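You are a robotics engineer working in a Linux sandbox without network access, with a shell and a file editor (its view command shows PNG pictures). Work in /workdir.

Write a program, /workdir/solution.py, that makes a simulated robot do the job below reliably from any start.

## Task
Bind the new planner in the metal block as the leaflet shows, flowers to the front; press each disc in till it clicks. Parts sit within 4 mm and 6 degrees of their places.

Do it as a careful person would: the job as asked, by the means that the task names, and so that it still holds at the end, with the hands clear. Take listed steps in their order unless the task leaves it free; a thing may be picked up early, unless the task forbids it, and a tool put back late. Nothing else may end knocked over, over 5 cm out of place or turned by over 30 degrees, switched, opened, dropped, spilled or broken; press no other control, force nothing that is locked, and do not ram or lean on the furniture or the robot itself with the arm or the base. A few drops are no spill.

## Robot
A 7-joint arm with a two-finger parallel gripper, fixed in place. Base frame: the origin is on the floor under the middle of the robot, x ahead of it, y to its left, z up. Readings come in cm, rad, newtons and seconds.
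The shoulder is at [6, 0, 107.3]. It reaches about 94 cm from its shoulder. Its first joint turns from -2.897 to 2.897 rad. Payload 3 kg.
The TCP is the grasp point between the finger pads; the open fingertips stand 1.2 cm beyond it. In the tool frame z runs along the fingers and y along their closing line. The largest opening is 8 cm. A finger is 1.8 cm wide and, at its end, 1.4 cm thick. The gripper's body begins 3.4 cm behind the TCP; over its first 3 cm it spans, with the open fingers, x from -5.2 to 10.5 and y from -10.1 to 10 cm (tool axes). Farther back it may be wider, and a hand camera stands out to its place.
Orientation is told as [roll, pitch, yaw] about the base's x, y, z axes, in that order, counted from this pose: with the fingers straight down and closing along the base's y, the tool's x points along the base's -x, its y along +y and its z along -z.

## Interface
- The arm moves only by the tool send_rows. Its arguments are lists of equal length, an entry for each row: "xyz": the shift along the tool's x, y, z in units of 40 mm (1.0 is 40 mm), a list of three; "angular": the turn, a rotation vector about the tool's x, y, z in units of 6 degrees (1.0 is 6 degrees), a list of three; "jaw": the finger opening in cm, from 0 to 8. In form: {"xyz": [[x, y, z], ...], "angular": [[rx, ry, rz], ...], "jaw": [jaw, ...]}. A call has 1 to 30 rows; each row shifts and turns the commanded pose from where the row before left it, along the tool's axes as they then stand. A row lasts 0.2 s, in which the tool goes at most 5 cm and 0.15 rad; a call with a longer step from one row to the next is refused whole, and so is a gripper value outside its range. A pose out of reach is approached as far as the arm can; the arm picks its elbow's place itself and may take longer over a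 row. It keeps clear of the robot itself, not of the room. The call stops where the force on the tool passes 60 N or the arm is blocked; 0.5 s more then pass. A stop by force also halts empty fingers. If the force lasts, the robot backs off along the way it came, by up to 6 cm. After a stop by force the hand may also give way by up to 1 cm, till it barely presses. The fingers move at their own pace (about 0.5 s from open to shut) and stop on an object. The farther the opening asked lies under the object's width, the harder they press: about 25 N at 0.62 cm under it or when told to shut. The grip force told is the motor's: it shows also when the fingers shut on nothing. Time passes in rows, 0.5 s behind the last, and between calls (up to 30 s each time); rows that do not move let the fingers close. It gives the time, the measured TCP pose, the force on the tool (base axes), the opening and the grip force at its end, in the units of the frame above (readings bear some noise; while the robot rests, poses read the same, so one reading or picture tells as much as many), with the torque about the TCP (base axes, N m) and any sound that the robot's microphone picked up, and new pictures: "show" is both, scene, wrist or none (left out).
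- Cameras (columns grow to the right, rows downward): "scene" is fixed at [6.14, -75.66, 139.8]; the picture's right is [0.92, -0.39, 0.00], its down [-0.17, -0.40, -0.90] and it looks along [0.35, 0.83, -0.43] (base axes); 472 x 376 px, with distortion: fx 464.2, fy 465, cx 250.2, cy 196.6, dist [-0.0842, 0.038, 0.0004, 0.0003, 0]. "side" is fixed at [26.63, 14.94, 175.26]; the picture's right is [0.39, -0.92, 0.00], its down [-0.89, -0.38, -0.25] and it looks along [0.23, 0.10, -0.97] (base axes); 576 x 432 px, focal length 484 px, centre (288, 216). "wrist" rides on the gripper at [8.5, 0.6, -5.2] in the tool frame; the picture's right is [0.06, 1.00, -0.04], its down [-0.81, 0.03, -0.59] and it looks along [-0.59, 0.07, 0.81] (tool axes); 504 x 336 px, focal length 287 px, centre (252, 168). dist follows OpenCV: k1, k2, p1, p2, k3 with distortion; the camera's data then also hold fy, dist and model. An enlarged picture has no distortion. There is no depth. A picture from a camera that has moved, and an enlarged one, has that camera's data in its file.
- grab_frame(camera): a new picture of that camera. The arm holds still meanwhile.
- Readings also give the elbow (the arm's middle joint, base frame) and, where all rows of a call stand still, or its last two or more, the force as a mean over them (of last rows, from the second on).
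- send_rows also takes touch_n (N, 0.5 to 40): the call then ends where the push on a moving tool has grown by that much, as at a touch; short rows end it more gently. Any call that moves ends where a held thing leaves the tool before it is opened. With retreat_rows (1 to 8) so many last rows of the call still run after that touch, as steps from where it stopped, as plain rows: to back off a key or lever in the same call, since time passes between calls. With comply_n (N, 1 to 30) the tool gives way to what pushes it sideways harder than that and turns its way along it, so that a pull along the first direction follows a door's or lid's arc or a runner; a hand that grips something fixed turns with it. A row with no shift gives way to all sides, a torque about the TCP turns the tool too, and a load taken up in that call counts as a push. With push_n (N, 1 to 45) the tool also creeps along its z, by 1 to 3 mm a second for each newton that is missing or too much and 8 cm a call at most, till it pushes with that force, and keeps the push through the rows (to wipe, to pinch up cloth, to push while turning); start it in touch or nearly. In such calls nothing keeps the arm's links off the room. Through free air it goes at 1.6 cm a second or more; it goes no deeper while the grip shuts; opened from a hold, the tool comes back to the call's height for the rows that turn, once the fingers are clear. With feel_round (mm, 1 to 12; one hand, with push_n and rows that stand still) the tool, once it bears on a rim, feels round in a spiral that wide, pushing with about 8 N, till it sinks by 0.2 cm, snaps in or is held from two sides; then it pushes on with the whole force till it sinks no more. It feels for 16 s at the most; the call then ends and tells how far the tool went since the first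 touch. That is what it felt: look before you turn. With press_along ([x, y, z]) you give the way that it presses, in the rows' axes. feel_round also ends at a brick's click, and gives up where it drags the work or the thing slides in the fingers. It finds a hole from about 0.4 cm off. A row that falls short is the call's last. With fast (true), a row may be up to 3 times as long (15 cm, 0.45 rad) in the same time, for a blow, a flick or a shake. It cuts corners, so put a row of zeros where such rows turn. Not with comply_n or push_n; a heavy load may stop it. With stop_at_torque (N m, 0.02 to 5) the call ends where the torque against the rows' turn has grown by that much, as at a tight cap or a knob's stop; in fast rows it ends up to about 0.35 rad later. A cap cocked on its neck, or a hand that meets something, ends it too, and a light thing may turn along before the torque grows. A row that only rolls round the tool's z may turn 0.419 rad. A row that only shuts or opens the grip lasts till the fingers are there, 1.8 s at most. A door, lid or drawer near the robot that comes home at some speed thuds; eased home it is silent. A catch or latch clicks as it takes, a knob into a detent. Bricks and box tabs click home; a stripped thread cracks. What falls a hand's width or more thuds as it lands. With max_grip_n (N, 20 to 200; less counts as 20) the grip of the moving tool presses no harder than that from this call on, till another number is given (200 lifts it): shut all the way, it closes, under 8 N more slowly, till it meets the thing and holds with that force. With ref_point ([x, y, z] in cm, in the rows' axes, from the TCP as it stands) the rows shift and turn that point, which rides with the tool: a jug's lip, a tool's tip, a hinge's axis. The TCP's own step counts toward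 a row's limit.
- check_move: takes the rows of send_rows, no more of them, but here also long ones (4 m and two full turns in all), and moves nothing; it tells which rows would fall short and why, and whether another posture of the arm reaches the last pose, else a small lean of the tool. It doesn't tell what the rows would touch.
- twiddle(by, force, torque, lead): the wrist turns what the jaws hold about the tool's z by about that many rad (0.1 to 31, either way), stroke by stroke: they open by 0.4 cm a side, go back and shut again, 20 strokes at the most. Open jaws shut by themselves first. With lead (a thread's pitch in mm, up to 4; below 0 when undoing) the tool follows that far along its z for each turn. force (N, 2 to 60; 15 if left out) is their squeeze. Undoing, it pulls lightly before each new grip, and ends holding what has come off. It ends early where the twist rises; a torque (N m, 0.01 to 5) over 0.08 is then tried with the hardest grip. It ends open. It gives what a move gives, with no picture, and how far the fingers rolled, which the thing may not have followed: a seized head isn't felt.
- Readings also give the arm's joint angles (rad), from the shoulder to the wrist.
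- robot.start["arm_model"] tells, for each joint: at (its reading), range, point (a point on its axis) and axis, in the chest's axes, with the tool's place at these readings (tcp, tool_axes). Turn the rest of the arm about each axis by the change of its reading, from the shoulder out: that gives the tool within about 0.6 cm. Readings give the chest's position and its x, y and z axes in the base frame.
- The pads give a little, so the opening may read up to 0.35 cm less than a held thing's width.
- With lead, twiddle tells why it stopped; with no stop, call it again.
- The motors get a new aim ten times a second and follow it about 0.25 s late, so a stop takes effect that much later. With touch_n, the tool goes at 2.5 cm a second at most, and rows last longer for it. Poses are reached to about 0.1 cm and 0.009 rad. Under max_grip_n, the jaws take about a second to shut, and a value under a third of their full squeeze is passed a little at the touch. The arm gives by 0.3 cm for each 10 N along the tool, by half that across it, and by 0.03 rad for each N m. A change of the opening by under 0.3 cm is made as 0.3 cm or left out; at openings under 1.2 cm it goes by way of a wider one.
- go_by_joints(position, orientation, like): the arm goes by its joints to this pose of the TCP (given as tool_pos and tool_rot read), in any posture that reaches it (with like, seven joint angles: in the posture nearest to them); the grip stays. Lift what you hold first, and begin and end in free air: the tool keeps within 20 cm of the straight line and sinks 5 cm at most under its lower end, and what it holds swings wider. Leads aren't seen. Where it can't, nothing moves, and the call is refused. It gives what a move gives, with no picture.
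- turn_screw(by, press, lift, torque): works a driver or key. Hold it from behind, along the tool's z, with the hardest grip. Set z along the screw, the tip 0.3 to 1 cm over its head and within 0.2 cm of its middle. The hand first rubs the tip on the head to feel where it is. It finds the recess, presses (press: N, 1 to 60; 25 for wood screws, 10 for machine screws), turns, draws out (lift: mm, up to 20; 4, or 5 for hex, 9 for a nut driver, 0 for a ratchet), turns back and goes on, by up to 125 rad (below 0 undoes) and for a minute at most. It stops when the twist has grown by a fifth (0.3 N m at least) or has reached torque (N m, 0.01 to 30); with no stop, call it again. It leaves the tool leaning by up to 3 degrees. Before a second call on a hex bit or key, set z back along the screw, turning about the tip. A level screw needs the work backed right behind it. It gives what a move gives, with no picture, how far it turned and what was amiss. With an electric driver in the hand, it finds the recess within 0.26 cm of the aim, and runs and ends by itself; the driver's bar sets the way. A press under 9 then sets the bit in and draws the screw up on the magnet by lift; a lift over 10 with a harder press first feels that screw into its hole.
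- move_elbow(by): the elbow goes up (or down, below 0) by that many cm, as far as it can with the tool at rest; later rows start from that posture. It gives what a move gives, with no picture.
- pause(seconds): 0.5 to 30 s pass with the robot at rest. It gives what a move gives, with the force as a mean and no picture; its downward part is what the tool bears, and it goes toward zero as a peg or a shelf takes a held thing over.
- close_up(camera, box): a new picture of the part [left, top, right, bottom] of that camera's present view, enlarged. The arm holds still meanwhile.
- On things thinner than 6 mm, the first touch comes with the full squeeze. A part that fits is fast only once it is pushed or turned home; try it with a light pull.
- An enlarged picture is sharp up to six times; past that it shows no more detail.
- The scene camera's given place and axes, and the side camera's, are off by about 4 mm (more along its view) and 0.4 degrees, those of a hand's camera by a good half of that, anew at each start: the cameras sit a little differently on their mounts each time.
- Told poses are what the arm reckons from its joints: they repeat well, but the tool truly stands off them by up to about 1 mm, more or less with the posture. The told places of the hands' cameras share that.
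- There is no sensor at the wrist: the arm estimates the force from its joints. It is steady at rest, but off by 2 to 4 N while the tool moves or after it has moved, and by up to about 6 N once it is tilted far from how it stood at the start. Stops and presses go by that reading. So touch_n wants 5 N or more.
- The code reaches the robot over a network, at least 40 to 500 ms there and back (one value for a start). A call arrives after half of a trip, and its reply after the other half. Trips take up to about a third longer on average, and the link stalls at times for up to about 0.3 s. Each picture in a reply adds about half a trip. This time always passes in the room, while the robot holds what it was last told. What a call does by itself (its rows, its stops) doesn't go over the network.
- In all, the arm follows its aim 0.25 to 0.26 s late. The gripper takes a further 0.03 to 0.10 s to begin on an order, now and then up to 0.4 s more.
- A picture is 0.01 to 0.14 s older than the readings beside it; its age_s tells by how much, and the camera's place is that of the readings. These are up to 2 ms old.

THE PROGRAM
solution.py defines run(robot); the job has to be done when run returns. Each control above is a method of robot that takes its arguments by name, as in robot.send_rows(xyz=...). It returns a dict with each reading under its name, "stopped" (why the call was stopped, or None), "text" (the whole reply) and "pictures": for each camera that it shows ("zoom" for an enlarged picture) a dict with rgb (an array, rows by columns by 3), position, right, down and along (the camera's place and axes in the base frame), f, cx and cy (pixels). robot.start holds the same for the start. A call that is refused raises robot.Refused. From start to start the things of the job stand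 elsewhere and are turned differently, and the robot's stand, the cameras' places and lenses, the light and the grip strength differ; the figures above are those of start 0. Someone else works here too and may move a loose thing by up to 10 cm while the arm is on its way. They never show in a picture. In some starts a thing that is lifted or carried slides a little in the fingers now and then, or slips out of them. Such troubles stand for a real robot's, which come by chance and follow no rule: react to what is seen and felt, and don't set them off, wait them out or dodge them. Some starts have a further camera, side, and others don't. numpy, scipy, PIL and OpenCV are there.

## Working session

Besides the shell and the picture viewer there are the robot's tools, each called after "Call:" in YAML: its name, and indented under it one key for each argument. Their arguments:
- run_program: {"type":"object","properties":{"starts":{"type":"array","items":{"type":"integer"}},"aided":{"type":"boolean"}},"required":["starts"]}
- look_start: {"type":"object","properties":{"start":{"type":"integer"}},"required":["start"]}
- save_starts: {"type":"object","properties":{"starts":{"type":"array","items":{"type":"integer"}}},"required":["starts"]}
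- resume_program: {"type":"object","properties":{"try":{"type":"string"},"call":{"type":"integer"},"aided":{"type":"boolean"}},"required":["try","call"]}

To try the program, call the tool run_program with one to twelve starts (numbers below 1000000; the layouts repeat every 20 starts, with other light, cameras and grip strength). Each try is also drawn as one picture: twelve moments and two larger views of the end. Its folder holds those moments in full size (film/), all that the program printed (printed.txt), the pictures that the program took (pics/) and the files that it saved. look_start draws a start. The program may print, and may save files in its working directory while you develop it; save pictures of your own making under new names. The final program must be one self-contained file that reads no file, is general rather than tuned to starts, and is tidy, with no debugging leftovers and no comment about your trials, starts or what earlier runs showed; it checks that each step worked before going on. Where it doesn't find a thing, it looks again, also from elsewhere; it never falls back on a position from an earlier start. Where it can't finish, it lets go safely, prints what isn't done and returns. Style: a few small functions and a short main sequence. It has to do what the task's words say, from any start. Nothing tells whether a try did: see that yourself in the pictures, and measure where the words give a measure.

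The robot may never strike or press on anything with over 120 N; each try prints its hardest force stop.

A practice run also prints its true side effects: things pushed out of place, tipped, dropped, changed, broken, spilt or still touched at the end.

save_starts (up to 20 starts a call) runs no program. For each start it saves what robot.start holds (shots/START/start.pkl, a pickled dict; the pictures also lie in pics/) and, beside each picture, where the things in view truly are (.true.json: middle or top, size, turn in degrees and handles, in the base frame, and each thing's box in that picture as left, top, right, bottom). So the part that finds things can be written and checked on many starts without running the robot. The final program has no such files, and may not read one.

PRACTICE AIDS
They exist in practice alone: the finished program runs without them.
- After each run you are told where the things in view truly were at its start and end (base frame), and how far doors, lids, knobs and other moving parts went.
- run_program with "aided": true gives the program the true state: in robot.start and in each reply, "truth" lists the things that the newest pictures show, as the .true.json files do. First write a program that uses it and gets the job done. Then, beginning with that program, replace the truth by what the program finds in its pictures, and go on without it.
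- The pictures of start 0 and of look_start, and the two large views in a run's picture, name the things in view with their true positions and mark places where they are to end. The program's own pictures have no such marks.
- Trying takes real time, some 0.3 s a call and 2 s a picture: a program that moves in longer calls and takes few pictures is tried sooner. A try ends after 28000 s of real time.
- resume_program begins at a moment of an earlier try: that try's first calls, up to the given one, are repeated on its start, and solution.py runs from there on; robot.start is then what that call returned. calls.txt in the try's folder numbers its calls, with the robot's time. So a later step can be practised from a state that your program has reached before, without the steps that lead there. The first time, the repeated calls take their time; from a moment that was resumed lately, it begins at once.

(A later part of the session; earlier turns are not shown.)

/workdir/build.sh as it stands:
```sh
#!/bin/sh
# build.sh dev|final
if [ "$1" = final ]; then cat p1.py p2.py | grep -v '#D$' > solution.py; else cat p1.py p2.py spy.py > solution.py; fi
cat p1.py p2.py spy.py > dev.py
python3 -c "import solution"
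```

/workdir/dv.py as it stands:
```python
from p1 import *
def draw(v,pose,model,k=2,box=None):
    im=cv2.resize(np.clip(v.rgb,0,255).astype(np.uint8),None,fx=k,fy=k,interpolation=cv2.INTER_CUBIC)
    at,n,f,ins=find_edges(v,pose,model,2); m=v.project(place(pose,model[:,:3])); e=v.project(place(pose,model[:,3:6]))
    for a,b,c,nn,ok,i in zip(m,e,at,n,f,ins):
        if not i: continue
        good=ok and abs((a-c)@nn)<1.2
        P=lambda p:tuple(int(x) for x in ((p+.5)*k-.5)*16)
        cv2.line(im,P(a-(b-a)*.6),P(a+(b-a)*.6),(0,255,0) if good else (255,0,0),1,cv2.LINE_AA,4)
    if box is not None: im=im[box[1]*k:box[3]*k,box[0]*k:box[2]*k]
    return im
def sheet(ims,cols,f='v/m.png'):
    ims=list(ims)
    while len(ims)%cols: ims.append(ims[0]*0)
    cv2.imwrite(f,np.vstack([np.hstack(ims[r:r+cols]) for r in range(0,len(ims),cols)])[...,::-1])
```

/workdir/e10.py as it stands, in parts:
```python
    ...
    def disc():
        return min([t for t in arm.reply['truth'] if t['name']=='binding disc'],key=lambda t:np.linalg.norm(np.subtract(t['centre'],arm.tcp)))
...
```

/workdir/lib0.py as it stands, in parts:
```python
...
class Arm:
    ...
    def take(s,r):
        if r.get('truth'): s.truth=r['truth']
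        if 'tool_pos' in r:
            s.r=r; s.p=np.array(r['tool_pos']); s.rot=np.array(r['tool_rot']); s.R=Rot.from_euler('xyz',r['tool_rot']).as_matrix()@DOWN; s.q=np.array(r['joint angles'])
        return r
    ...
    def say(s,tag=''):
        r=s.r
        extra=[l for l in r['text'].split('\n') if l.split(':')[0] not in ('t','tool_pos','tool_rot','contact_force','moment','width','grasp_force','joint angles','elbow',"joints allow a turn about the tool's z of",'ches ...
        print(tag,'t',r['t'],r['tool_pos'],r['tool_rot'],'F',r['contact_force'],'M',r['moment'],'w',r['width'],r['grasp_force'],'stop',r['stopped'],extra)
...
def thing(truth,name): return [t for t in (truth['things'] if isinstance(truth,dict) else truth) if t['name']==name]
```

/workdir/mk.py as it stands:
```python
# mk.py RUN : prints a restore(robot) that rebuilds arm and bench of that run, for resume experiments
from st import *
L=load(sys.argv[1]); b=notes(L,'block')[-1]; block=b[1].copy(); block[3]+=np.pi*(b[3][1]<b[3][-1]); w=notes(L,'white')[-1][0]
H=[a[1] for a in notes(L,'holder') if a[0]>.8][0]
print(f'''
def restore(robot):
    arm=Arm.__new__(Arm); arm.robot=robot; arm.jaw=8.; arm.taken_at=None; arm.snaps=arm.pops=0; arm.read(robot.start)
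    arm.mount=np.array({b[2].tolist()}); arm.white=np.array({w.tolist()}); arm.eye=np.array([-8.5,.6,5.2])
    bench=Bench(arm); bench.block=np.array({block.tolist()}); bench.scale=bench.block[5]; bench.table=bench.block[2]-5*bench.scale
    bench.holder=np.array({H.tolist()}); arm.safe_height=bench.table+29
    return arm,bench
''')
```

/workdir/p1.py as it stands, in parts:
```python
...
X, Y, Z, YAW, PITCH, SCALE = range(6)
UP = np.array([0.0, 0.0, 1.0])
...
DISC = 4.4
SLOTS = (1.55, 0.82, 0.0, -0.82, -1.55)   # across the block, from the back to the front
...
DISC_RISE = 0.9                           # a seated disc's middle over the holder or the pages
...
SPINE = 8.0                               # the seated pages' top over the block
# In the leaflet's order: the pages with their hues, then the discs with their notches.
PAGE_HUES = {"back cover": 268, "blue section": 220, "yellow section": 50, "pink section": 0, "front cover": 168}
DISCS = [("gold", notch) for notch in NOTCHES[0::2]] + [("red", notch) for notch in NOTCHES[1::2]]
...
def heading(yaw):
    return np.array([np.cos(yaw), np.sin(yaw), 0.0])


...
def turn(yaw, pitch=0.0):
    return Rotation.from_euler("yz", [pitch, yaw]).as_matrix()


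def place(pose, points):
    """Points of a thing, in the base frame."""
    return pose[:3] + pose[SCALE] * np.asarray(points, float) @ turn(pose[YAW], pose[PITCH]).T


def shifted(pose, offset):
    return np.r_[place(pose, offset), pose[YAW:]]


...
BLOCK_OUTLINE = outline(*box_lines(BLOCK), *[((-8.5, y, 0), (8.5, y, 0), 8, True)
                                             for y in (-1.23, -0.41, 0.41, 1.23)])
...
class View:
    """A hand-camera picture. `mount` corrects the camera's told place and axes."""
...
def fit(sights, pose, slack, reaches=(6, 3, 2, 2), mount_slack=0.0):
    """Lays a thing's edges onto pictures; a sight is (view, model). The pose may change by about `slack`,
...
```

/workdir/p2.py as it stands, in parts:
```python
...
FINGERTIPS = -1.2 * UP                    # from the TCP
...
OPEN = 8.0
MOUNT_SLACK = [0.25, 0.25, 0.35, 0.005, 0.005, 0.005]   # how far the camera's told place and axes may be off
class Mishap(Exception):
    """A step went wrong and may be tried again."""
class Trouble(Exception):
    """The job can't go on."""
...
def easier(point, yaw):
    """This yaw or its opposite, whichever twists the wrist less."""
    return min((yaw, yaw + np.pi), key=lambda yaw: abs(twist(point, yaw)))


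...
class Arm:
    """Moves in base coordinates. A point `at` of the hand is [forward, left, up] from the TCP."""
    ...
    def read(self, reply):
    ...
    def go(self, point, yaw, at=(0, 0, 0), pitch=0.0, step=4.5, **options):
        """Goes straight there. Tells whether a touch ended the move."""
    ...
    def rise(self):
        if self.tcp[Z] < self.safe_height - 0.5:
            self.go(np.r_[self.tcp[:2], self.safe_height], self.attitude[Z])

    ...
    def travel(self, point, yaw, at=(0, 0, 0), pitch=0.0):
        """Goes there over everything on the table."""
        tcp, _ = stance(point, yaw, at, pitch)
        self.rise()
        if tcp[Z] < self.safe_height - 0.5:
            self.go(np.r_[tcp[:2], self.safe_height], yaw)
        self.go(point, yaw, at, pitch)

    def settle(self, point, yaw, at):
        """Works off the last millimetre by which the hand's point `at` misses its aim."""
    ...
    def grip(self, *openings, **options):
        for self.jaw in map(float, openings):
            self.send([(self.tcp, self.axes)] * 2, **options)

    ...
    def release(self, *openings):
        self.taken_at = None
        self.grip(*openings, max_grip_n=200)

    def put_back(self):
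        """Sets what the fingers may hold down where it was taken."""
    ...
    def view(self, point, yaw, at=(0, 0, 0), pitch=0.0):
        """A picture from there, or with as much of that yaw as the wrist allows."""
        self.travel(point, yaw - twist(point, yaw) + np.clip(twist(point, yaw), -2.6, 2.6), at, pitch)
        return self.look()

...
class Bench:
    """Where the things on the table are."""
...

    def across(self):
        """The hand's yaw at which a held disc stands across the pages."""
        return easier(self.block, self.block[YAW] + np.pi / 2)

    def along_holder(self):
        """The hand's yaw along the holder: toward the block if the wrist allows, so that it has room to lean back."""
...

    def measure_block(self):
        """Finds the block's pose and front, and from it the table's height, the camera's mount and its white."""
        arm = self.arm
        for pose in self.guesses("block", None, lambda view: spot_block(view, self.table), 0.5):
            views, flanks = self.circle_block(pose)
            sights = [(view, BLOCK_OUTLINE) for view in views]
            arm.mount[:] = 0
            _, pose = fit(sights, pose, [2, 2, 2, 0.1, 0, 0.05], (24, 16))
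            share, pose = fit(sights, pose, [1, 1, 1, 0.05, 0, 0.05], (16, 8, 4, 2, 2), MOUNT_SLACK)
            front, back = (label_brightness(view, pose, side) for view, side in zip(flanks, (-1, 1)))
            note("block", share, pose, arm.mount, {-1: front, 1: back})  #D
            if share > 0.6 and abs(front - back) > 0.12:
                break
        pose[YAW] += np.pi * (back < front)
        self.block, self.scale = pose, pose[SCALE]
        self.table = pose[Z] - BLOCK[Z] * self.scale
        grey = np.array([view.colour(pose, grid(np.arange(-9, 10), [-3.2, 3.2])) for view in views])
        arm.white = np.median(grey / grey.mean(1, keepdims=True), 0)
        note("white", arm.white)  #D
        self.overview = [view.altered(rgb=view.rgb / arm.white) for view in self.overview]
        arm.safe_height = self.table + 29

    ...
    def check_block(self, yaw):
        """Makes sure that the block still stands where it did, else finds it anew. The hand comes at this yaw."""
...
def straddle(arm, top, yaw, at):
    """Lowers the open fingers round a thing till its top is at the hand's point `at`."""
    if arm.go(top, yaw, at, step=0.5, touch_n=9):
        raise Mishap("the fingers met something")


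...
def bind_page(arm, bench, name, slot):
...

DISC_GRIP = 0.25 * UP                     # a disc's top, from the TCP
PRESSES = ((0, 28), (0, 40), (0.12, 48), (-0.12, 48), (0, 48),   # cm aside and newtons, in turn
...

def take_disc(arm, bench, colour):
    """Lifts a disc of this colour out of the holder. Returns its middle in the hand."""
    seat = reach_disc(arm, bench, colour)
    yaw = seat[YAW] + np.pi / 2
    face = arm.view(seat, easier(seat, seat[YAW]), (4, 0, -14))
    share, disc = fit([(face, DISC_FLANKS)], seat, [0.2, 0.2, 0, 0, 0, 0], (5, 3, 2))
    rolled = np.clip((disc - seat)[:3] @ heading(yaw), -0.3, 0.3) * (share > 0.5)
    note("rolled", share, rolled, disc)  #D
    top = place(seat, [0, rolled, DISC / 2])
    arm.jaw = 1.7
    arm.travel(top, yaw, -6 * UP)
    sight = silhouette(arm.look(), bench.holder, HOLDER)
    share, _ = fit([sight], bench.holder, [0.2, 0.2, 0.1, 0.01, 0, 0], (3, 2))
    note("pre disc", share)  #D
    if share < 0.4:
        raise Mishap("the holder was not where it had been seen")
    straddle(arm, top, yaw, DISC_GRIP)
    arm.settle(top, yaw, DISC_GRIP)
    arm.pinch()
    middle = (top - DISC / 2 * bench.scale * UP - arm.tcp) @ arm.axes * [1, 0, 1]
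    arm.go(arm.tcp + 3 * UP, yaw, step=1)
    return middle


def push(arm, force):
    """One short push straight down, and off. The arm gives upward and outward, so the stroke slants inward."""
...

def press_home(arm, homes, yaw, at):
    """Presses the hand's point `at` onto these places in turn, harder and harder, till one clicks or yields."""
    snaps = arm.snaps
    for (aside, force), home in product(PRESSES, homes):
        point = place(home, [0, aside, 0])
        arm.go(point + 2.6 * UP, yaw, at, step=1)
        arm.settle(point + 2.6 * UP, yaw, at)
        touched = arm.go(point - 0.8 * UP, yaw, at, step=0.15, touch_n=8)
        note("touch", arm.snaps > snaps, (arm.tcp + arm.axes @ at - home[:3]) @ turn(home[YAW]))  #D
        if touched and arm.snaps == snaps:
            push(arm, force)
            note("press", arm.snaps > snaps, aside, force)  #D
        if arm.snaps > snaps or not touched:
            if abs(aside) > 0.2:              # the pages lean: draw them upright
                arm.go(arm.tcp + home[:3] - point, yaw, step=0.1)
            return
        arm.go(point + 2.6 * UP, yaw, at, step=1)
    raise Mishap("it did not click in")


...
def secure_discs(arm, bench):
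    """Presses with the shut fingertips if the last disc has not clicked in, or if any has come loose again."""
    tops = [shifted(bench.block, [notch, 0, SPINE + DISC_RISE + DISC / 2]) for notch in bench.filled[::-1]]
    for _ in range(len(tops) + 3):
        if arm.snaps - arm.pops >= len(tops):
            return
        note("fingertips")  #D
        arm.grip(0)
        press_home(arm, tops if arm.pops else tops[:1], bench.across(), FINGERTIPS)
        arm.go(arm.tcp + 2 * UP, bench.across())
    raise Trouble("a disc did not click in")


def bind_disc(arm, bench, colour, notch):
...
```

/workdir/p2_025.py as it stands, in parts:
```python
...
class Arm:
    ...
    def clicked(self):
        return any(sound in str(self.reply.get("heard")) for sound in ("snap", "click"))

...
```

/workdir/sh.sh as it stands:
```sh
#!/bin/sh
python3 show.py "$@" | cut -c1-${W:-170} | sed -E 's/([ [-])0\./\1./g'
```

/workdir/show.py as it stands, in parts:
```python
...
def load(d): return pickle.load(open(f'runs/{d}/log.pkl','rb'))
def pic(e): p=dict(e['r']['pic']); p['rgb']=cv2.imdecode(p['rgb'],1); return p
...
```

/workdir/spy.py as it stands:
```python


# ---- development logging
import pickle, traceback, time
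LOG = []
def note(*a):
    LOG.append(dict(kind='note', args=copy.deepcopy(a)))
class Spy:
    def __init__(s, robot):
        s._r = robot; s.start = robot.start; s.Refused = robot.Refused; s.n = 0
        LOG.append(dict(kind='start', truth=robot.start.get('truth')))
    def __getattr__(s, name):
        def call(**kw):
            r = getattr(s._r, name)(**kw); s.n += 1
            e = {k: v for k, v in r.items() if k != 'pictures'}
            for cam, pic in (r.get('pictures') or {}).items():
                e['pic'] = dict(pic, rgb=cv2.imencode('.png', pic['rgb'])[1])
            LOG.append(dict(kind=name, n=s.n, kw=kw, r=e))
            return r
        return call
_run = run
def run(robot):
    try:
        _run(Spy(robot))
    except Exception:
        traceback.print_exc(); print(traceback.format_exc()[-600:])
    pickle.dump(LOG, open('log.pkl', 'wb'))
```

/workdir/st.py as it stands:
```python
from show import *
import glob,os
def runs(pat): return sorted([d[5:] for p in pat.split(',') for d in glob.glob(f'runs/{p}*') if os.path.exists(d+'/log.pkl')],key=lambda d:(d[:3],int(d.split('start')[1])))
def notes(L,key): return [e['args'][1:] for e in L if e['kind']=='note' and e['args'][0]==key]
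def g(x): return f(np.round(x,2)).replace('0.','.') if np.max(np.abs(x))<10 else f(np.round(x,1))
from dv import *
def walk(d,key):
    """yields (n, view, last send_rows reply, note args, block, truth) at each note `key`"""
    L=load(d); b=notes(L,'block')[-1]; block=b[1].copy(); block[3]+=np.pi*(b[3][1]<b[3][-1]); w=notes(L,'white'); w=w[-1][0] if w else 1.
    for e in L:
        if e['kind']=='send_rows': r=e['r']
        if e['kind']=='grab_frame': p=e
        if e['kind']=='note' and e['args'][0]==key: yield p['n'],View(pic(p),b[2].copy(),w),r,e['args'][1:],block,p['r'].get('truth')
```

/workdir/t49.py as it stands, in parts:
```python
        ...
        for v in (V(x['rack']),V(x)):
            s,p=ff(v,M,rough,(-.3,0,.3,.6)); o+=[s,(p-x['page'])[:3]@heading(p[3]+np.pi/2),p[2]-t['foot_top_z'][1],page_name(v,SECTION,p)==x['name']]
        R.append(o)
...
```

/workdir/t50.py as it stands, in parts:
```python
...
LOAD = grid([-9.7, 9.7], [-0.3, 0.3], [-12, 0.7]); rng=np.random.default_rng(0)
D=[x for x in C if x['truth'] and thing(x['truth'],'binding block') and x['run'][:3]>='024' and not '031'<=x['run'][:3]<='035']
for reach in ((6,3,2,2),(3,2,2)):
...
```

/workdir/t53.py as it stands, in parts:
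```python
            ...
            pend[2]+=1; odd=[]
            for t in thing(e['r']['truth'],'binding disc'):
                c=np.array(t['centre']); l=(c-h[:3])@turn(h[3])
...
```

```bash
cd /workdir; cat > t54.py <<'E'
from st import *
from lib0 import thing
R=[]
for d in runs('024,025,028,03,04,05'):
    L=load(d)
    if not notes(L,'block'): continue
    blk=notes(L,'block')[-1]; b=blk[1].copy(); b[3]+=np.pi*(blk[3][1]<blk[3][-1]); A=turn(b[3]); S=[]; k=-1; tips=False; tb=None
    for i,e in enumerate(L):
        if e['kind']=='send_rows': S.append(e); tb=(thing(e['r'].get('truth') or [],'binding block') or [tb])[0]
        if e['kind']!='note': continue
        a=e['args']
        if a[0]=='DISC': k+=1; tips=False; j=0
        if a[0]=='fingertips': tips=True; j=0
        if a[0]=='touch' and S[-1]['r'].get('truth'):
            def st(e):
                r=e['r']; T=r['truth']; D=thing(T,'binding disc'); c=np.array(min(D,key=lambda t:np.linalg.norm(np.subtract(t['centre'],r['tool_pos'])))['centre'])
                oth=[((t['centre']-np.array(tb['centre']))@A)[1] for t in D if t['centre'][2]>b[2]+6 and list(t['centre'])!=list(c)]
                ye=thing(T,'yellow section'); yy=((ye[0]['centre']-np.array(tb['centre']))@A)[1] if ye else np.nan
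                return dict(y=((c-tb['centre'])@A)[1],x=((c-tb['centre'])@A)[0],z=c[2]-tb['foot_top_z'][1]-8.9*b[5],bite=c[2]+2.2*b[5]-r['tool_pos'][2],oth=np.mean(oth) if oth else np.nan,ye=yy,yt=ye[0]['tilt'] if ye else -1,F=np.array(r['contact_force'])@A,heard=r.get('heard') or '',w=r['width'],gf=r['grasp_force'],stop='its limit' in (r['stopped'] or ''),tcp=(np.array(r['tool_pos'])-tb['centre'])@A)
            nx=[]; pushed=None
            for e2 in L[i+1:i+12]:
                if e2['kind']=='send_rows': nx.append(e2)
                if e2['kind']=='note' and e2['args'][0]=='press' and pushed is None and len(nx)<=2: pushed=e2['args'][2:]
            R.append(dict(run=d,n=S[-1]['n'],k=k,j=j,tips=tips,pre=st(S[-2]),touch=st(S[-1]),next=[st(x) for x in nx[:4] if thing(x['r'].get('truth') or [],'binding disc')],pushed=pushed,r=np.hypot(b[0]-6,b[1]),out=heading(np.arctan2(b[1],b[0]-6))@A)); j+=1
pickle.dump(R,open('v/press.pkl','wb')); print(len(R))
E
python3 t54.py; cat > t55.py <<'E'
from st import *
from collections import Counter
R=pickle.load(open('v/press.pkl','rb'))
print(Counter((x['tips'],x['j'],'touch' if 'snap' in x['touch']['heard'] else ('none' if not x['pushed'] else (x['pushed'][1],any('snap' in y['heard'] for y in x['next'][:2])))) for x in R if x['j']<3))
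for x in R:
    if x['pushed'] and not x['tips'] and (x['pushed'][1]>=40 or x['next'][0]['bite']>.6) and x['j']<5:
        t,p=x['touch'],x['next'][0]; print(x['run'][:3],x['run'][9:],x['n'],'k',x['k'],x['pushed'],'y',g(t['y']),'oth',g(t['oth']),'ye',g(t['ye']),t['yt'],'bite',g(t['bite']),g(p['bite']),'F',round(p['F'][2]),p['heard'],'STOP'*p['stop'])
E
python3 t55.py | tail -90
```

```text
975
Counter({(False, 0, 'touch'): 519, (False, 0, (28, True)): 212, (False, 0, (28, False)): 51, (False, 1, (40, True)): 41, (True, 0, (28, False)): 18, (True, 1, (28, False)): 14, (True, 2, (28, False)): 12, (False, 1, (40, False)): 9, (False, 2, (48, False)): 6, (True, 0, (28, True)): 3, (True, 2, 'touch'): 2, (False, 2, (48, True)): 2, (True, 1, (28, True)): 1, (False, 0, 'none'): 1, (True, 1, (40, False)): 1, (True, 2, (48, False)): 1, (True, 1, 'none'): 1, (False, 2, 'touch'): 1, (False, 1, 'touch'): 1, (True, 1, 'touch'): 1})
024 157 248 k 0 (0, 40) y .1 oth nan ye -.02 0 bite .31 .27 F 0 snap 
024 157 286 k 1 (0, 40) y .05 oth -.04 ye -.08 0 bite .24 .22 F 1 snap 
024 157 325 k 2 (0, 40) y .15 oth .01 ye . 0 bite .15 .23 F 1 snap 
024 157 426 k 5 (0, 40) y .14 oth -. ye . 0 bite .24 .3 F 1 snap 
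024 157 461 k 6 (0, 40) y .16 oth -.06 ye -.08 0 bite .23 .28 F 1 snap 
025 210 422 k 5 (0, 28) y -.11 oth .08 ye -.01 0 bite .64 1.72 F -3 snap 
028 157 255 k 0 (0, 40) y .21 oth nan ye . 0 bite .24 .28 F 41 snap 
028 157 328 k 2 (0, 40) y .16 oth -.04 ye . 0 bite .34 .27 F 40 snap 
028 157 370 k 3 (0, 40) y -.07 oth -.04 ye . 0 bite .39 .29 F 41 snap 
028 223 233 k 0 (0, 28) y -.06 oth nan ye . 0 bite .62 .66 F 28 snap 
028 223 298 k 2 (0, 28) y -.08 oth .02 ye . 0 bite .69 .69 F 27 snap 
028 223 428 k 6 (0, 28) y -.06 oth -.17 ye -.1 1 bite .68 .7 F 27 snap 
028 224 270 k 1 (0, 28) y -.13 oth .09 ye .04 0 bite .58 .61 F 28  
028 224 275 k 1 (0, 40) y -.13 oth . ye .04 0 bite .59 .6 F 41 snap 
028 224 334 k 2 (0, 40) y -.18 oth . ye -.04 0 bite .56 .58 F 41 snap 
031 229 509 k 5 (0, 28) y .22 oth .03 ye . 0 bite .6 .62 F 28 snap 
033 238 482 k 3 (0, 40) y .29 oth -.03 ye . 0 bite .15 .17 F 39  
033 238 488 k 3 (0.12, 48) y .43 oth -. ye . 0 bite .17 .18 F 47  
033 238 493 k 3 (-0.12, 48) y .29 oth -. ye . 0 bite .15 .17 F 48  
033 238 500 k 3 (0, 48) y .29 oth -. ye . 0 bite .15 .18 F 47  
035 243 357 k 1 (0, 40) y -.2 oth .07 ye . 0 bite .4 .4 F 43 snap 
036 157 253 k 0 (0, 40) y .16 oth nan ye . 0 bite .13 .14 F 42 snap 
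036 157 320 k 2 (0, 40) y .02 oth -.03 ye . 0 bite .19 .09 F 40 snap 
036 157 362 k 3 (0, 40) y .13 oth -.04 ye . 0 bite .08 .13 F 41 snap 
036 157 439 k 5 (0, 40) y .08 oth -.02 ye . 0 bite .14 .06 F 40 snap 
036 157 482 k 6 (0, 40) y .11 oth -.27 ye -.14 1 bite -.03 .01 F 40  
036 157 491 k 6 (0.12, 48) y .25 oth -.4 ye -.14 2 bite . .04 F 49  
036 157 496 k 6 (-0.12, 48) y .03 oth -.39 ye -.14 2 bite -.04 .03 F 48  
036 157 502 k 6 (0, 48) y .17 oth -.39 ye -.14 2 bite -.01 .01 F 49  
036 224 343 k 2 (0, 40) y .03 oth -.05 ye -.04 0 bite .24 .26 F 42 snap 
036 259 233 k 0 (0, 40) y -.16 oth nan ye -.04 0 bite .23 .22 F 41 snap 
036 259 270 k 1 (0, 40) y -.01 oth -.03 ye -.04 0 bite .29 .31 F 39 snap 
036 259 309 k 2 (0, 40) y -.03 oth .03 ye .09 0 bite .25 .27 F 39 snap 
036 259 348 k 3 (0, 40) y -.01 oth .05 ye .09 0 bite .21 .23 F 38 snap 
036 259 388 k 4 (0, 40) y .07 oth .01 ye . 0 bite .24 .26 F 38 snap 
036 259 427 k 5 (0, 40) y -.13 oth -.02 ye -.04 0 bite .2 .22 F 42 snap 
036 259 468 k 6 (0, 40) y -.11 oth .03 ye .05 0 bite .21 .25 F 42 snap 
036 260 293 k 1 (0, 40) y .07 oth -. ye . 0 bite .33 .26 F 37 snap 
039 261 301 k 1 (0, 40) y -.05 oth -.01 ye . 0 bite .17 .21 F 43 snap 
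039 261 337 k 2 (0, 40) y -.18 oth -.03 ye . 0 bite .26 .29 F 46 snap 
041 263 242 k 0 (0, 40) y -.02 oth nan ye .1 2 bite .48 .53 F 38  
041 263 247 k 0 (0.12, 48) y .18 oth nan ye -.01 0 bite .45 .49 F 48 snap 
041 266 311 k 1 (0, 28) y .45 oth .07 ye . 0 bite 1.37 1.3 F 30  
041 266 323 k 1 (0, 40) y .54 oth .02 ye . 0 bite 1.37 1.29 F 43  
041 266 333 k 1 (0.12, 48) y .54 oth .07 ye . 0 bite 1.36 1.32 F 50  
041 266 343 k 1 (-0.12, 48) y .23 oth -.07 ye . 0 bite 1.38 1.33 F 47  
041 266 353 k 1 (0, 48) y .35 oth .02 ye . 0 bite 1.37 1.33 F 51  
041 266 467 k 2 (0, 28) y .33 oth -.02 ye . 0 bite 1.29 1.22 F 28  
041 266 472 k 2 (0, 40) y .33 oth -.05 ye . 0 bite 1.29 1.22 F 40  
041 266 482 k 2 (0.12, 48) y .52 oth .03 ye . 0 bite 1.32 1.25 F 48  
041 266 487 k 2 (-0.12, 48) y .14 oth -.05 ye . 0 bite 1.31 1.24 F 47  
041 266 493 k 2 (0, 48) y .33 oth -.05 ye . 0 bite 1.3 1.24 F 49  
041 267 459 k 4 (0, 40) y -.1 oth .35 ye .14 2 bite .32 .25 F 40  
044 157 269 k 0 (0, 40) y .08 oth nan ye -.08 0 bite .09 .12 F 42 snap 
044 157 339 k 2 (0, 40) y .01 oth . ye . 0 bite .14 .07 F 41 snap 
044 157 375 k 3 (0, 40) y .04 oth -.09 ye -.08 0 bite .1 .04 F 40 snap 
044 157 476 k 6 (0, 40) y .17 oth -.32 ye -.14 2 bite .03 .05 F 39  
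044 157 483 k 6 (0.12, 48) y .17 oth -.38 ye -.14 2 bite .05 .07 F 47  
044 157 495 k 6 (-0.12, 48) y .03 oth -.38 ye -.14 2 bite .01 .05 F 49  
044 157 508 k 6 (0, 48) y .17 oth -.38 ye -.14 2 bite .02 .05 F 48  
044 224 269 k 1 (0, 40) y -.04 oth . ye .04 0 bite .31 .35 F 39 snap 
044 224 337 k 3 (0, 40) y -.14 oth -.01 ye .04 0 bite .36 .4 F 40 snap 
044 224 373 k 4 (0, 40) y . oth .03 ye .04 0 bite .21 .26 F 42 snap 
044 278 535 k 5 (0, 40) y .42 oth .07 ye .07 0 bite .15 .16 F 42  
044 278 540 k 5 (0.12, 48) y .49 oth .07 ye .07 0 bite .15 .16 F 51  
044 278 545 k 5 (-0.12, 48) y .35 oth .05 ye .07 0 bite .15 .2 F 51  
044 278 552 k 5 (0, 48) y .42 oth .05 ye .07 0 bite .16 .17 F 50  
047 323 261 k 1 (0, 28) y .2 oth -.02 ye -.1 0 bite .41 .77 F 26 snap 
047 323 293 k 2 (0, 28) y -.08 oth -.06 ye -.1 0 bite .35 .68 F 27 snap 
047 323 353 k 4 (0, 28) y -.12 oth -.04 ye . 0 bite .38 .76 F 25 snap 
047 323 384 k 5 (0, 28) y -.1 oth -.08 ye . 0 bite .38 .68 F 24 snap 
047 323 414 k 6 (0, 28) y -.08 oth -.15 ye -.1 1 bite .37 .68 F 26 snap 
048 325 679 k 5 (0, 40) y .07 oth .03 ye .07 0 bite .24 .14 F 39 snap 
048 330 314 k 1 (0, 40) y .12 oth -.15 ye -.1 0 bite .3 1.09 F 31 snap 
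048 333 323 k 2 (0, 28) y -.13 oth .01 ye . 0 bite .21 .63 F 26 snap 
048 336 222 k 0 (0, 40) y -.09 oth nan ye . 0 bite .18 .09 F 38 snap 
048 336 280 k 1 (0, 40) y .1 oth .01 ye .1 0 bite .11 .13 F 39 snap 
048 336 455 k 3 (0, 40) y -.01 oth . ye . 0 bite .1 .13 F 40 snap 
048 336 495 k 4 (0, 40) y -.09 oth .1 ye .1 0 bite .25 .17 F 40 snap 
048 336 555 k 5 (0, 40) y .1 oth .1 ye .1 0 bite .18 .11 F 41 snap 
048 338 331 k 1 (0, 40) y .12 oth -.07 ye -.07 0 bite .3 .32 F 43 snap 
048 338 654 k 4 (0, 40) y .16 oth -.1 ye -.07 0 bite .36 .37 F 38 snap 
049 341 355 k 3 (0, 28) y .01 oth -.05 ye . 0 bite .45 .68 F 25 snap 
049 341 404 k 4 (0, 28) y -.1 oth . ye . 0 bite .35 .62 F 25 snap 
049 341 464 k 6 (0, 28) y -.04 oth -.07 ye . 0 bite .49 .7 F 24 snap 
049 343 440 k 6 (0, 40) y .01 oth -.36 ye -.1 2 bite .49 .59 F 40  
049 343 453 k 6 (0.12, 48) y .12 oth -.36 ye -.11 2 bite .61 1.31 F 1 snap, pop STOP
```

```bash
cd /workdir
cat > t56.py <<'E'
from st import *
from lib0 import thing
R=pickle.load(open('v/press.pkl','rb')); B={}
for x in R:
    if x['j']==0 and not x['tips'] and x['run']>='033': B.setdefault(x['run'],[]).append((x['pre']['bite'],x['touch']['bite'],x['touch']['y'],x['touch']['gf']))
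print('median bite per run',g(np.percentile([np.median(np.array(v)[:,0]) for v in B.values()],[0,5,25,50,75,95,100])))
A=np.concatenate([np.array(v)[:,0]-np.median(np.array(v)[:,0]) for v in B.values()]); print('dev',len(A),g(np.sort(A)[:14]),g(np.sort(A)[-6:]))
Y_=np.concatenate([np.array(v)[:,2] for v in B.values()]); print('y',g(np.percentile(abs(Y_),[50,75,90,95,99,100])))
print('gf',g(np.percentile([np.median(np.array(v)[:,3]) for v in B.values()],[0,5,25,50,75,95,100])),[(k[9:],round(np.median(np.array(v)[:,3]))) for k,v in B.items() if k[9:] in('323','341','330','333','343','157')])
fin=[];Z_=[]
for d in runs('024,025,028,036,039,041,042,043,044,046,047,048,049'):
    L=load(d); pops=[e['n'] for e in L if 'pop' in str(e.get('r',{}).get('heard'))]
    if not notes(L,'block'): continue
    b=notes(L,'block')[-1][1]; tb=[thing(e['r']['truth'],'binding block')[0] for e in L if 'r' in e and thing(e['r'].get('truth') or [],'binding block')]
    Z_.append((b[2]-tb[0]['foot_top_z'][1],b[5]-tb[0]['size'][0]/22))
    if pops: print('pop',d,pops,[g(x['touch']['bite']) for x in R if x['run']==d and pops[0]-8<x['n']<=pops[0]])
    T=[e['r']['truth'] for e in L if 'r' in e and e['r'].get('truth')][-1]; D=[((t['centre']-np.array(tb[-1]['centre']))@turn(b[3]))[1] for t in thing(T,'binding disc') if t['centre'][2]>b[2]+6]
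    if len(D)==7: fin.append((round(np.abs(D).max(),2),round(abs(np.mean(D)),2),d[:3]+d[9:]))
print(len(fin),[tuple(map(str,x)) for x in sorted(fin)[-10:]]); Z_=np.array(Z_); print('z err',g(np.percentile(Z_[:,0],[0,5,50,95,100])),'scale err %',g(100*np.percentile(Z_[:,1],[0,5,50,95,100])),np.corrcoef(Z_.T)[0,1])
E
python3 t56.py
```

```text
median bite per run [-.12 .1 .19 .23 .29 .45 .66]
dev 518 [-.68 -.61 -.58 -.55 -.49 -.42 -.4 -.3 -.29 -.2 -.18 -.17 -.16 -.16] [.16 .18 .21 .38 .58 .66]
y [.06 .1 .14 .19 .26 .45]
gf [20.2 22.1 36. 46.6 53.8 66. 68.2] [('157', 52), ('157', 52), ('323', 23), ('330', 23), ('333', 26), ('341', 22), ('343', 20)]
pop 025_start210 [424] ['.64']
pop 028_start130 [282, 327, 400] ['.3']
pop 048_start334 [373, 434, 443, 547] []
pop 049_start343 [397, 454, 455, 468] ['.5']
75 [('0.13', '0.08', '024208'), ('0.13', '0.09', '028225'), ('0.14', '0.06', '044255'), ('0.14', '0.08', '025207'), ('0.14', '0.1', '049340'), ('0.14', '0.11', '044224'), ('0.14', '0.12', '025206'), ('0.15', '0.08', '028221'), ('0.15', '0.1', '047328'), ('0.17', '0.01', '025210')]
z err [-.32 -.21 .02 .14 .22] scale err % [-.87 -.53 .02 .49 .58] -0.06831520315904988
```

```bash
cd /workdir && cp p1.py p1_049.py && cp p2.py p2_049.py; ./sh.sh 036_start259 190 240 | grep -E "DISC|seated"; cat > e15.py <<'E'

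def insert_disc(arm, bench, notch, middle):
    home, yaw = shifted(bench.block, [notch, 0, SPINE + DISC_RISE]), bench.across()
    arm.travel(place(home, [0, 0, 4]), yaw, middle); point=home[:3]
    arm.go(point + 2.6 * UP, yaw, middle, step=1)
    arm.settle(point + 2.6 * UP, yaw, middle)
    arm.go(point - 0.8 * UP, yaw, middle, step=0.15, touch_n=8)
    def show(w):
        T=[t for t in arm.reply['truth'] if t['name']=='binding disc']; t=min(T,key=lambda t:np.linalg.norm(t['centre']-point))
        print(w,np.round((t['centre']-point)@turn(home[YAW]),2)[1:],end=' ')
    show('touch'); push(arm,20); show('push'); arm.release(1.0); show('open')
    arm.go(place(home, [0, 0, 3]), yaw, FINGERTIPS, step=1); show('up'); arm.grip(0); show('shut'); arm.grip(0,0,0); show('wait'); print(arm.snaps)
    bench.filled.append(notch)
def _run(robot):
    arm,bench=restore(robot)
    try:
        for colour,notch in DISCS:
            note("DISC", colour, notch); bind_disc(arm,bench,colour,notch)
    except Trouble as t: print(t); arm.put_back()
    arm.rise()
E
python3 mk.py 036_start259 > /tmp/r.py; cat p1.py p2.py spy.py /tmp/r.py e15.py > solution.py; python3 -c "import solution"
```

```text
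197 seated front cover .974 [.079 -.014 .034 . . .] front cover
197 DISC gold -7.62
237 DISC gold -2.54
```

Call:
resume_program:
  try: "036_start259"
  call: 197
  aided: true

```text
start 259: the program ran to its end; ended at 1159 s after 485 calls; force stops 0; side effects: none; picture: runs/050_start259/film.png
truly, at the start (base frame, cm): binding block middle [24.2, 49.9, 75.8], turned 114.0 degrees; front cover middle [8.3, 71.5, 80.0], turned -55.0 degrees; pink section middle [14.9, 76.1, 79.7], turned 125.0 degrees; yellow section middle [1.9, 67.1, 79.7], turned 125.0 degrees; blue section middle [11.6, 73.8, 79.7], turned 125.0 degrees; back cover middle [5.1, 69.2, 80.0], turned -55.0 degrees; binding disc middle [49.8, 37.1, 76.0], turned -64.0 degrees; binding disc middle [44.4, 48.1, 76.0], turned -64.0 degrees; binding disc middle [51.1, 34.3, 76.0], turned -64.0 degrees; binding disc middle [52.5, 31.6, 76.0], turned 116.0 degrees; binding disc middle [47.1, 42.6, 76.0], turned 116.0 degrees; binding disc middle [45.8, 45.3, 76.0], turned -64.0 degrees; binding disc middle [48.4, 39.8, 76.0], turned 116.0 degrees; disc rack middle [48.4, 39.8, 74.2], turned -64.0 degrees
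truly, at the end (base frame, cm): binding block middle [24.2, 49.9, 75.8], turned 114.0 degrees; front cover middle [25.6, 50.6, 80.0], turned 114.0 degrees; pink section middle [24.9, 50.3, 80.4], turned 114.0 degrees; yellow section middle [24.3, 50.0, 80.4], turned 114.0 degrees; blue section middle [23.3, 49.6, 80.4], turned 114.0 degrees; back cover middle [22.8, 49.3, 80.0], turned -66.0 degrees; binding disc middle [24.8, 47.5, 87.0], turned 115.0 degrees; binding disc middle [44.5, 48.2, 76.0], turned -64.0 degrees; binding disc middle [27.6, 43.2, 87.0], turned 115.0 degrees; binding disc middle [52.6, 31.7, 76.0], turned 116.0 degrees; binding disc middle [47.2, 42.7, 76.0], turned 116.0 degrees; binding disc middle [45.9, 45.4, 76.0], turned -64.0 degrees; binding disc middle [48.5, 39.9, 76.0], turned 116.0 degrees; disc rack middle [48.4, 39.9, 74.2], turned -64.0 degrees; leaflet middle [48.1, 74.6, 86.6], turned -64.0 degrees; page rack middle [8.4, 71.6, 75.0], turned -55.0 degrees
touch [-0.01  0.02] push [0.13 0.02] open [-0.01  0.02] up [-0.01  0.02] shut [-0.01  0.02] wait [-0.01  0.02] 0
touch [0.02 0.02] push [0.02 0.02] open [0.37 0.02] up [0.37 0.02] shut [0.37 0.02] wait [0.37 0.02] 1
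A gold disc: it did not click in.
A gold disc: it did not click in.
A gold disc: it did not click in.
A gold disc: it did not click in.
A gold disc: it did not click in.
A gold disc: it did not click in.
a gold disc is not in its notch
```

```bash
cd /workdir && ./build.sh dev; cat > t57.py <<'E'
from st import *
from lib0 import thing
R=[]
for d in runs('044,047,049'):
    L=load(d); b=notes(L,'block')[-1]; P=[]
    for e in L:
        if e['kind']=='grab_frame': P.append(e)
        if e['kind']=='note' and e['args'][0]=='white': break
    t=thing(P[-1]['r']['truth'],'binding block')[0]; mount=b[2].copy(); sights=[(View(pic(e),mount),BLOCK_OUTLINE) for e in P[-6:]]
    p=b[1].copy(); p[2]=t['foot_top_z'][1]
    s,q=fit(sights,p,[1,1,0,.05,0,.05],(6,3,2,2),[0.25,0.25,0.35,0.005,0.005,0.005])
    R.append([b[0],s,*[np.linalg.norm(x[:2]-t['centre'][:2]) for x in (b[1],q)],*[100*(x[5]-t['size'][0]/22) for x in (b[1],q)],np.linalg.norm((q-b[1])[:2])])
R=np.array(R)
for k,n in enumerate('share0 share1 xy0 xy1 sc0 sc1 dxy'.split()): print(n,g(np.percentile(R[:,k],[0,10,50,90,100])))
E
export OMP_NUM_THREADS=1 OPENBLAS_NUM_THREADS=1; python3 t57.py
```

```text
share0 [.97 .98 1. 1. 1.]
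share1 [.97 .98 1. 1. 1.]
xy0 [.02 .05 .08 .14 .23]
xy1 [.02 .05 .08 .14 .23]
sc0 [-.65 -.5 -.01 .35 .49]
sc1 [-.71 -.51 -.08 .32 .47]
dxy [. . . .01 .02]
```

```bash
cd /workdir && cat > ed21.py <<'E'
def rep(f,a,b):
    s=open(f).read(); assert s.count(a)==1,(a,s.count(a)); open(f,'w').write(s.replace(a,b))
def between(f,a,b,new):
    s=open(f).read(); i=s.index(a); j=s.index(b,i) if b else len(s); open(f,'w').write(s[:i]+new+s[j:])
rep('p2.py','''    def across(self):
        """The hand's yaw at which a held disc stands across the pages."""
        return easier(self.block, self.block[YAW] + np.pi / 2)

''','')
rep('p2.py','''    def measure_block(self):
''','''    def feel_top(self, pose):
        """The block's pose with the height that the shut fingertips feel."""
        arm, top, yaw = self.arm, place(pose, [0, 3.2, 0]), easier(pose, pose[YAW])
        arm.jaw = 0.0
        arm.travel(top + 2 * UP, yaw, FINGERTIPS)
        arm.go(top - UP, yaw, FINGERTIPS, step=0.15, touch_n=8)
        higher = (arm.tcp + arm.axes @ FINGERTIPS - top)[Z]
        note("felt", higher, top[Z])  #D
        arm.rise()
        return shifted(pose, higher * UP) if abs(higher) < 0.6 else pose

    def measure_block(self):
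''')
rep('p2.py','''        pose[YAW] += np.pi * (back < front)
''','''        _, pose = fit(sights, self.feel_top(pose), [1, 1, 0, 0.05, 0, 0.05], mount_slack=MOUNT_SLACK)
        note("block", share, pose, arm.mount, {-1: front, 1: back})  #D
        pose[YAW] += np.pi * (back < front)
''')
between('p2.py','DISC_GRIP = 0.25','def take_disc','''DISC_GRIP = 0.15 * UP                     # a disc's top, from the TCP
PRESSES = ((0, 32), (0, 46), (0.15, 46), (-0.15, 46), (0.3, 46), (-0.3, 46))   # cm aside and newtons, in turn


''')
between('p2.py','def press_home','','''def press(arm, point, yaw, at, force):
    """Sets the hand's point `at` down there, and pushes unless it has clicked. Returns how much higher it ends."""
    snaps = arm.snaps
    arm.go(point + 2.6 * UP, yaw, at, step=1)
    arm.settle(point + 2.6 * UP, yaw, at)
    if arm.go(point - 0.8 * UP, yaw, at, step=0.15, touch_n=8) and arm.snaps == snaps:
        note("touch", False, arm.tcp + arm.axes @ at - point)  #D
        push(arm, force)
        note("press", arm.snaps > snaps, 0, force)  #D
    else:  #D
        note("touch", arm.snaps > snaps, arm.tcp + arm.axes @ at - point)  #D
    return (arm.tcp + arm.axes @ at - point)[Z]


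def insert_disc(arm, bench, notch, middle):
    """Presses the held disc into its notch, but never so hard that it would slide up and jam in the fingers."""
    yaw = easier(bench.block, bench.block[YAW] + np.pi / 2) - bench.block[YAW]
    bench.check_block(bench.block[YAW] + yaw)
    home, yaw = place(bench.block, [notch, 0, SPINE + DISC_RISE]), bench.block[YAW] + yaw
    arm.travel(home + 4 * UP, yaw, middle)
    if press(arm, home, yaw, middle, min(28, 0.9 * arm.reply["grasp_force"])) > 1:
        raise Mishap("it did not enter its notch")
    arm.release(1.0)
    bench.filled.append(notch)
    arm.go(home + 4 * UP, yaw, FINGERTIPS, step=1)


def centre_disc(arm, bench, notch, aside=0.0):
    """Shuts the jaws nearly onto a disc's rim: a loose one rolls to the middle, a fast one rights leaning pages."""
    middle, yaw = place(bench.block, [notch, aside, SPINE + DISC_RISE]), easier(bench.block, bench.block[YAW])
    arm.jaw, at = 7.0, FINGERTIPS + 0.5 * UP
    arm.travel(middle + 4 * UP, yaw, at)
    straddle(arm, middle, yaw, at)
    arm.settle(middle, yaw, at)
    arm.grip(DISC * bench.scale + 0.12, 6)
    arm.go(middle + 4 * UP, yaw, at, step=1)
    return middle + DISC / 2 * bench.scale * UP, yaw


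def secure_discs(arm, bench):
    """Presses with the shut fingertips if the last disc has not clicked in, or if any has come loose again."""
    suspects = bench.filled[::-1] if arm.pops else bench.filled[-1:]
    for (aside, force), notch in product(PRESSES, suspects):
        if arm.snaps - arm.pops < len(bench.filled):
            note("fingertips")  #D
            if notch != bench.filled[0]:
                centre_disc(arm, bench, bench.filled[0])
            top, yaw = centre_disc(arm, bench, notch, aside)
            arm.grip(0)
            if press(arm, top, yaw, FINGERTIPS, force) < -0.5:
                bench.filled.remove(notch)
                raise Mishap("it fell out of its notch")
            arm.rise()
    if arm.snaps - arm.pops < len(bench.filled):
        raise Mishap("it did not click in")


def bind_disc(arm, bench, colour, notch):
    for _ in range(6):
        try:
            if notch not in bench.filled:
                insert_disc(arm, bench, notch, take_disc(arm, bench, colour))
            secure_discs(arm, bench)
            if len(bench.filled) == len(DISCS):
                centre_disc(arm, bench, 0)
            return secure_discs(arm, bench)
        except Mishap as mishap:
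            print(f"A {colour} disc: {mishap}.")
            arm.put_back()
    raise Trouble(f"a {colour} disc is not fast in its notch")


# ---------------------------------------------------------------- the job

def run(robot):
    arm = Arm(robot)
    bench = Bench(arm)
    pages, discs = list(zip(PAGE_HUES, SLOTS)), DISCS
    try:
        bench.measure_block()
        while pages:
            note("PAGE", pages[0][0])  #D
            bind_page(arm, bench, *pages[0])
            del pages[0]
        while discs := [disc for disc in DISCS if disc[1] not in bench.filled]:
            note("DISC", *discs[0])  #D
            bind_disc(arm, bench, *discs[0])
    except (Trouble, robot.Refused) as trouble:
        left = [name for name, _ in pages] + [f"{colour} disc" for colour, _ in discs]
        print(f"Stopped: {trouble}. Not done: {', '.join(left)}.")
        arm.put_back()
    arm.rise()
    arm.jaw = arm.jaw and OPEN  #D
    arm.view(bench.block, easier(bench.block, bench.block[YAW] + np.pi / 2), (8, 0, -28), 0.6)  #D
''')
E
python3 ed21.py; ./build.sh dev
cat > e16.py <<'E'

def _run(robot):
    arm,bench=restore(robot)
    note("block",1,bench.block,arm.mount,{-1:0,1:1})
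    try:
        for colour,notch in DISCS:
            note("DISC", colour, notch); bind_disc(arm,bench,colour,notch)
    except Trouble as t: print(t); arm.put_back()
    arm.rise()
E
cat > t58.py <<'E'
# press trace with true across offsets of the pressed disc / the others / yellow
from st import *
from lib0 import thing
for d in runs(sys.argv[1]):
    L=load(d); n=0; o=d; b=notes(L,'block')[-1]; A=turn(b[1][3]+np.pi*(b[3][1]<b[3][-1])); tb=None
    for e in L:
        n=e.get('n',n)
        if e['kind']=='note':
            a=e['args']
            if a[0]=='DISC': o+=f'\n {n}:'
            if a[0]=='felt': o+=f" felt{a[1]:.2f} err{a[1]+a[2]-tb['foot_top_z'][1]:.2f}"
            if a[0]=='fingertips': o+=' | tips'
            if a[0]=='touch':
                D=sorted([np.array(t['centre']) for t in thing(r['truth'],'binding disc') if t['centre'][2]>tb['centre'][2]+8],key=lambda c:np.linalg.norm(c-r['tool_pos'])); y=[((c-tb['centre'])@A)[1] for c in D]
                if y: o+=f" y{y[0]:.2f}"+(f"/{np.mean(y[1:]):.2f}" if y[1:] else '')+(f" b{D[0][2]+2.2*b[1][5]-r['tool_pos'][2]:.2f}" if r['width']>.2 else '')
            if a[0]=='load': o+=f' L{a[1]:.0f}'
        elif 'r' in e:
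            if e['kind']=='send_rows': r=e['r']
            tb=(thing(e['r'].get('truth') or [],'binding block') or [tb])[0]
            if e['r'].get('heard'): o+=f" <{e['r']['heard']}>"
            if e['r'].get('stopped') and 'as was asked' not in e['r']['stopped']: o+=f" STOP@{n} {e['r']['stopped'][17:70]}"
    print(o.replace('0.','.') if len(sys.argv)>2 else '\n'.join(l for l in o.replace('0.','.').split('\n') if 'start' in l or 'tips' in l or 'STOP' in l or 'pop' in l))
E
cat p1.py p2.py spy.py /tmp/r.py e16.py > solution.py; python3 -c "import solution"
```

```text
(no output)
```

Call:
resume_program:
  try: "036_start259"
  call: 197
  aided: true

```text
start 259: the program ran to its end; ended at 1335 s after 639 calls; force stops 1, the hardest at 60 N; side effects: bind disc1 on the floor; picture: runs/051_start259/film.png
truly, at the start (base frame, cm): binding block middle [24.2, 49.9, 75.8], turned 114.0 degrees; front cover middle [8.3, 71.5, 80.0], turned -55.0 degrees; pink section middle [14.9, 76.1, 79.7], turned 125.0 degrees; yellow section middle [1.9, 67.1, 79.7], turned 125.0 degrees; blue section middle [11.6, 73.8, 79.7], turned 125.0 degrees; back cover middle [5.1, 69.2, 80.0], turned -55.0 degrees; binding disc middle [49.8, 37.1, 76.0], turned -64.0 degrees; binding disc middle [44.4, 48.1, 76.0], turned -64.0 degrees; binding disc middle [51.1, 34.3, 76.0], turned -64.0 degrees; binding disc middle [52.5, 31.6, 76.0], turned 116.0 degrees; binding disc middle [47.1, 42.6, 76.0], turned 116.0 degrees; binding disc middle [45.8, 45.3, 76.0], turned -64.0 degrees; binding disc middle [48.4, 39.8, 76.0], turned 116.0 degrees; disc rack middle [48.4, 39.8, 74.2], turned -64.0 degrees
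truly, at the end (base frame, cm): binding block middle [24.2, 49.9, 75.8], turned 114.0 degrees; front cover middle [25.7, 50.6, 80.0], turned 114.0 degrees; pink section middle [25.0, 50.3, 80.4], turned 114.0 degrees; yellow section middle [24.2, 49.9, 80.4], turned 114.0 degrees; blue section middle [23.5, 49.6, 80.4], turned 114.0 degrees; back cover middle [22.9, 49.3, 80.0], turned -66.0 degrees; binding disc middle [25.2, 47.6, 87.0], turned 114.0 degrees; binding disc middle [27.3, 43.0, 87.0], turned 114.0 degrees; binding disc middle [26.2, 45.3, 87.0], turned -66.0 degrees; binding disc middle [21.1, 56.7, 87.0], turned -66.0 degrees; binding disc middle [24.2, 49.9, 87.0], turned 114.0 degrees; binding disc middle [23.1, 52.2, 87.0], turned -66.0 degrees
A red disc: it fell out of its notch.
the missing disc was not found
```

```bash
cd /workdir && python3 t58.py 051 full
```

```text
051_start259
 0: y-.07 b.11 L27 | tips y.60 L31 | tips y1.18 L47 | tips y.38 L47 | tips y.28 <snap> L47
 88: y-.06/-.03 b.10 L26 | tips y-.19/-.03 L33 | tips y-.19/-.03 <snap> L49
 174: y-.13/.00 b.15 L29 | tips y.64/-.06 L36 | tips y.19/.00 <snap> L50
 256: y-.10/-.01 b.15 L30 | tips y1.51/-.01 L35 | tips y.44/-.38 L52 | tips y.34/-.38 L50 | tips y.12/.06 <snap> L52
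 374: y.03/-.04 b.07 L30 | tips y.61/-.01 L36 | tips y.16/-.03 <snap> L54
 448: y-.13/-.04 b.16 L34 | tips y.41/-.05 L41 | tips y.09/-.05 <snap> STOP@522  the force on the tool passed its limit at 60 N (the  L5
 524: y.02/-.24 b.16 L28 <thud, thud> | tips y.03/.03
```

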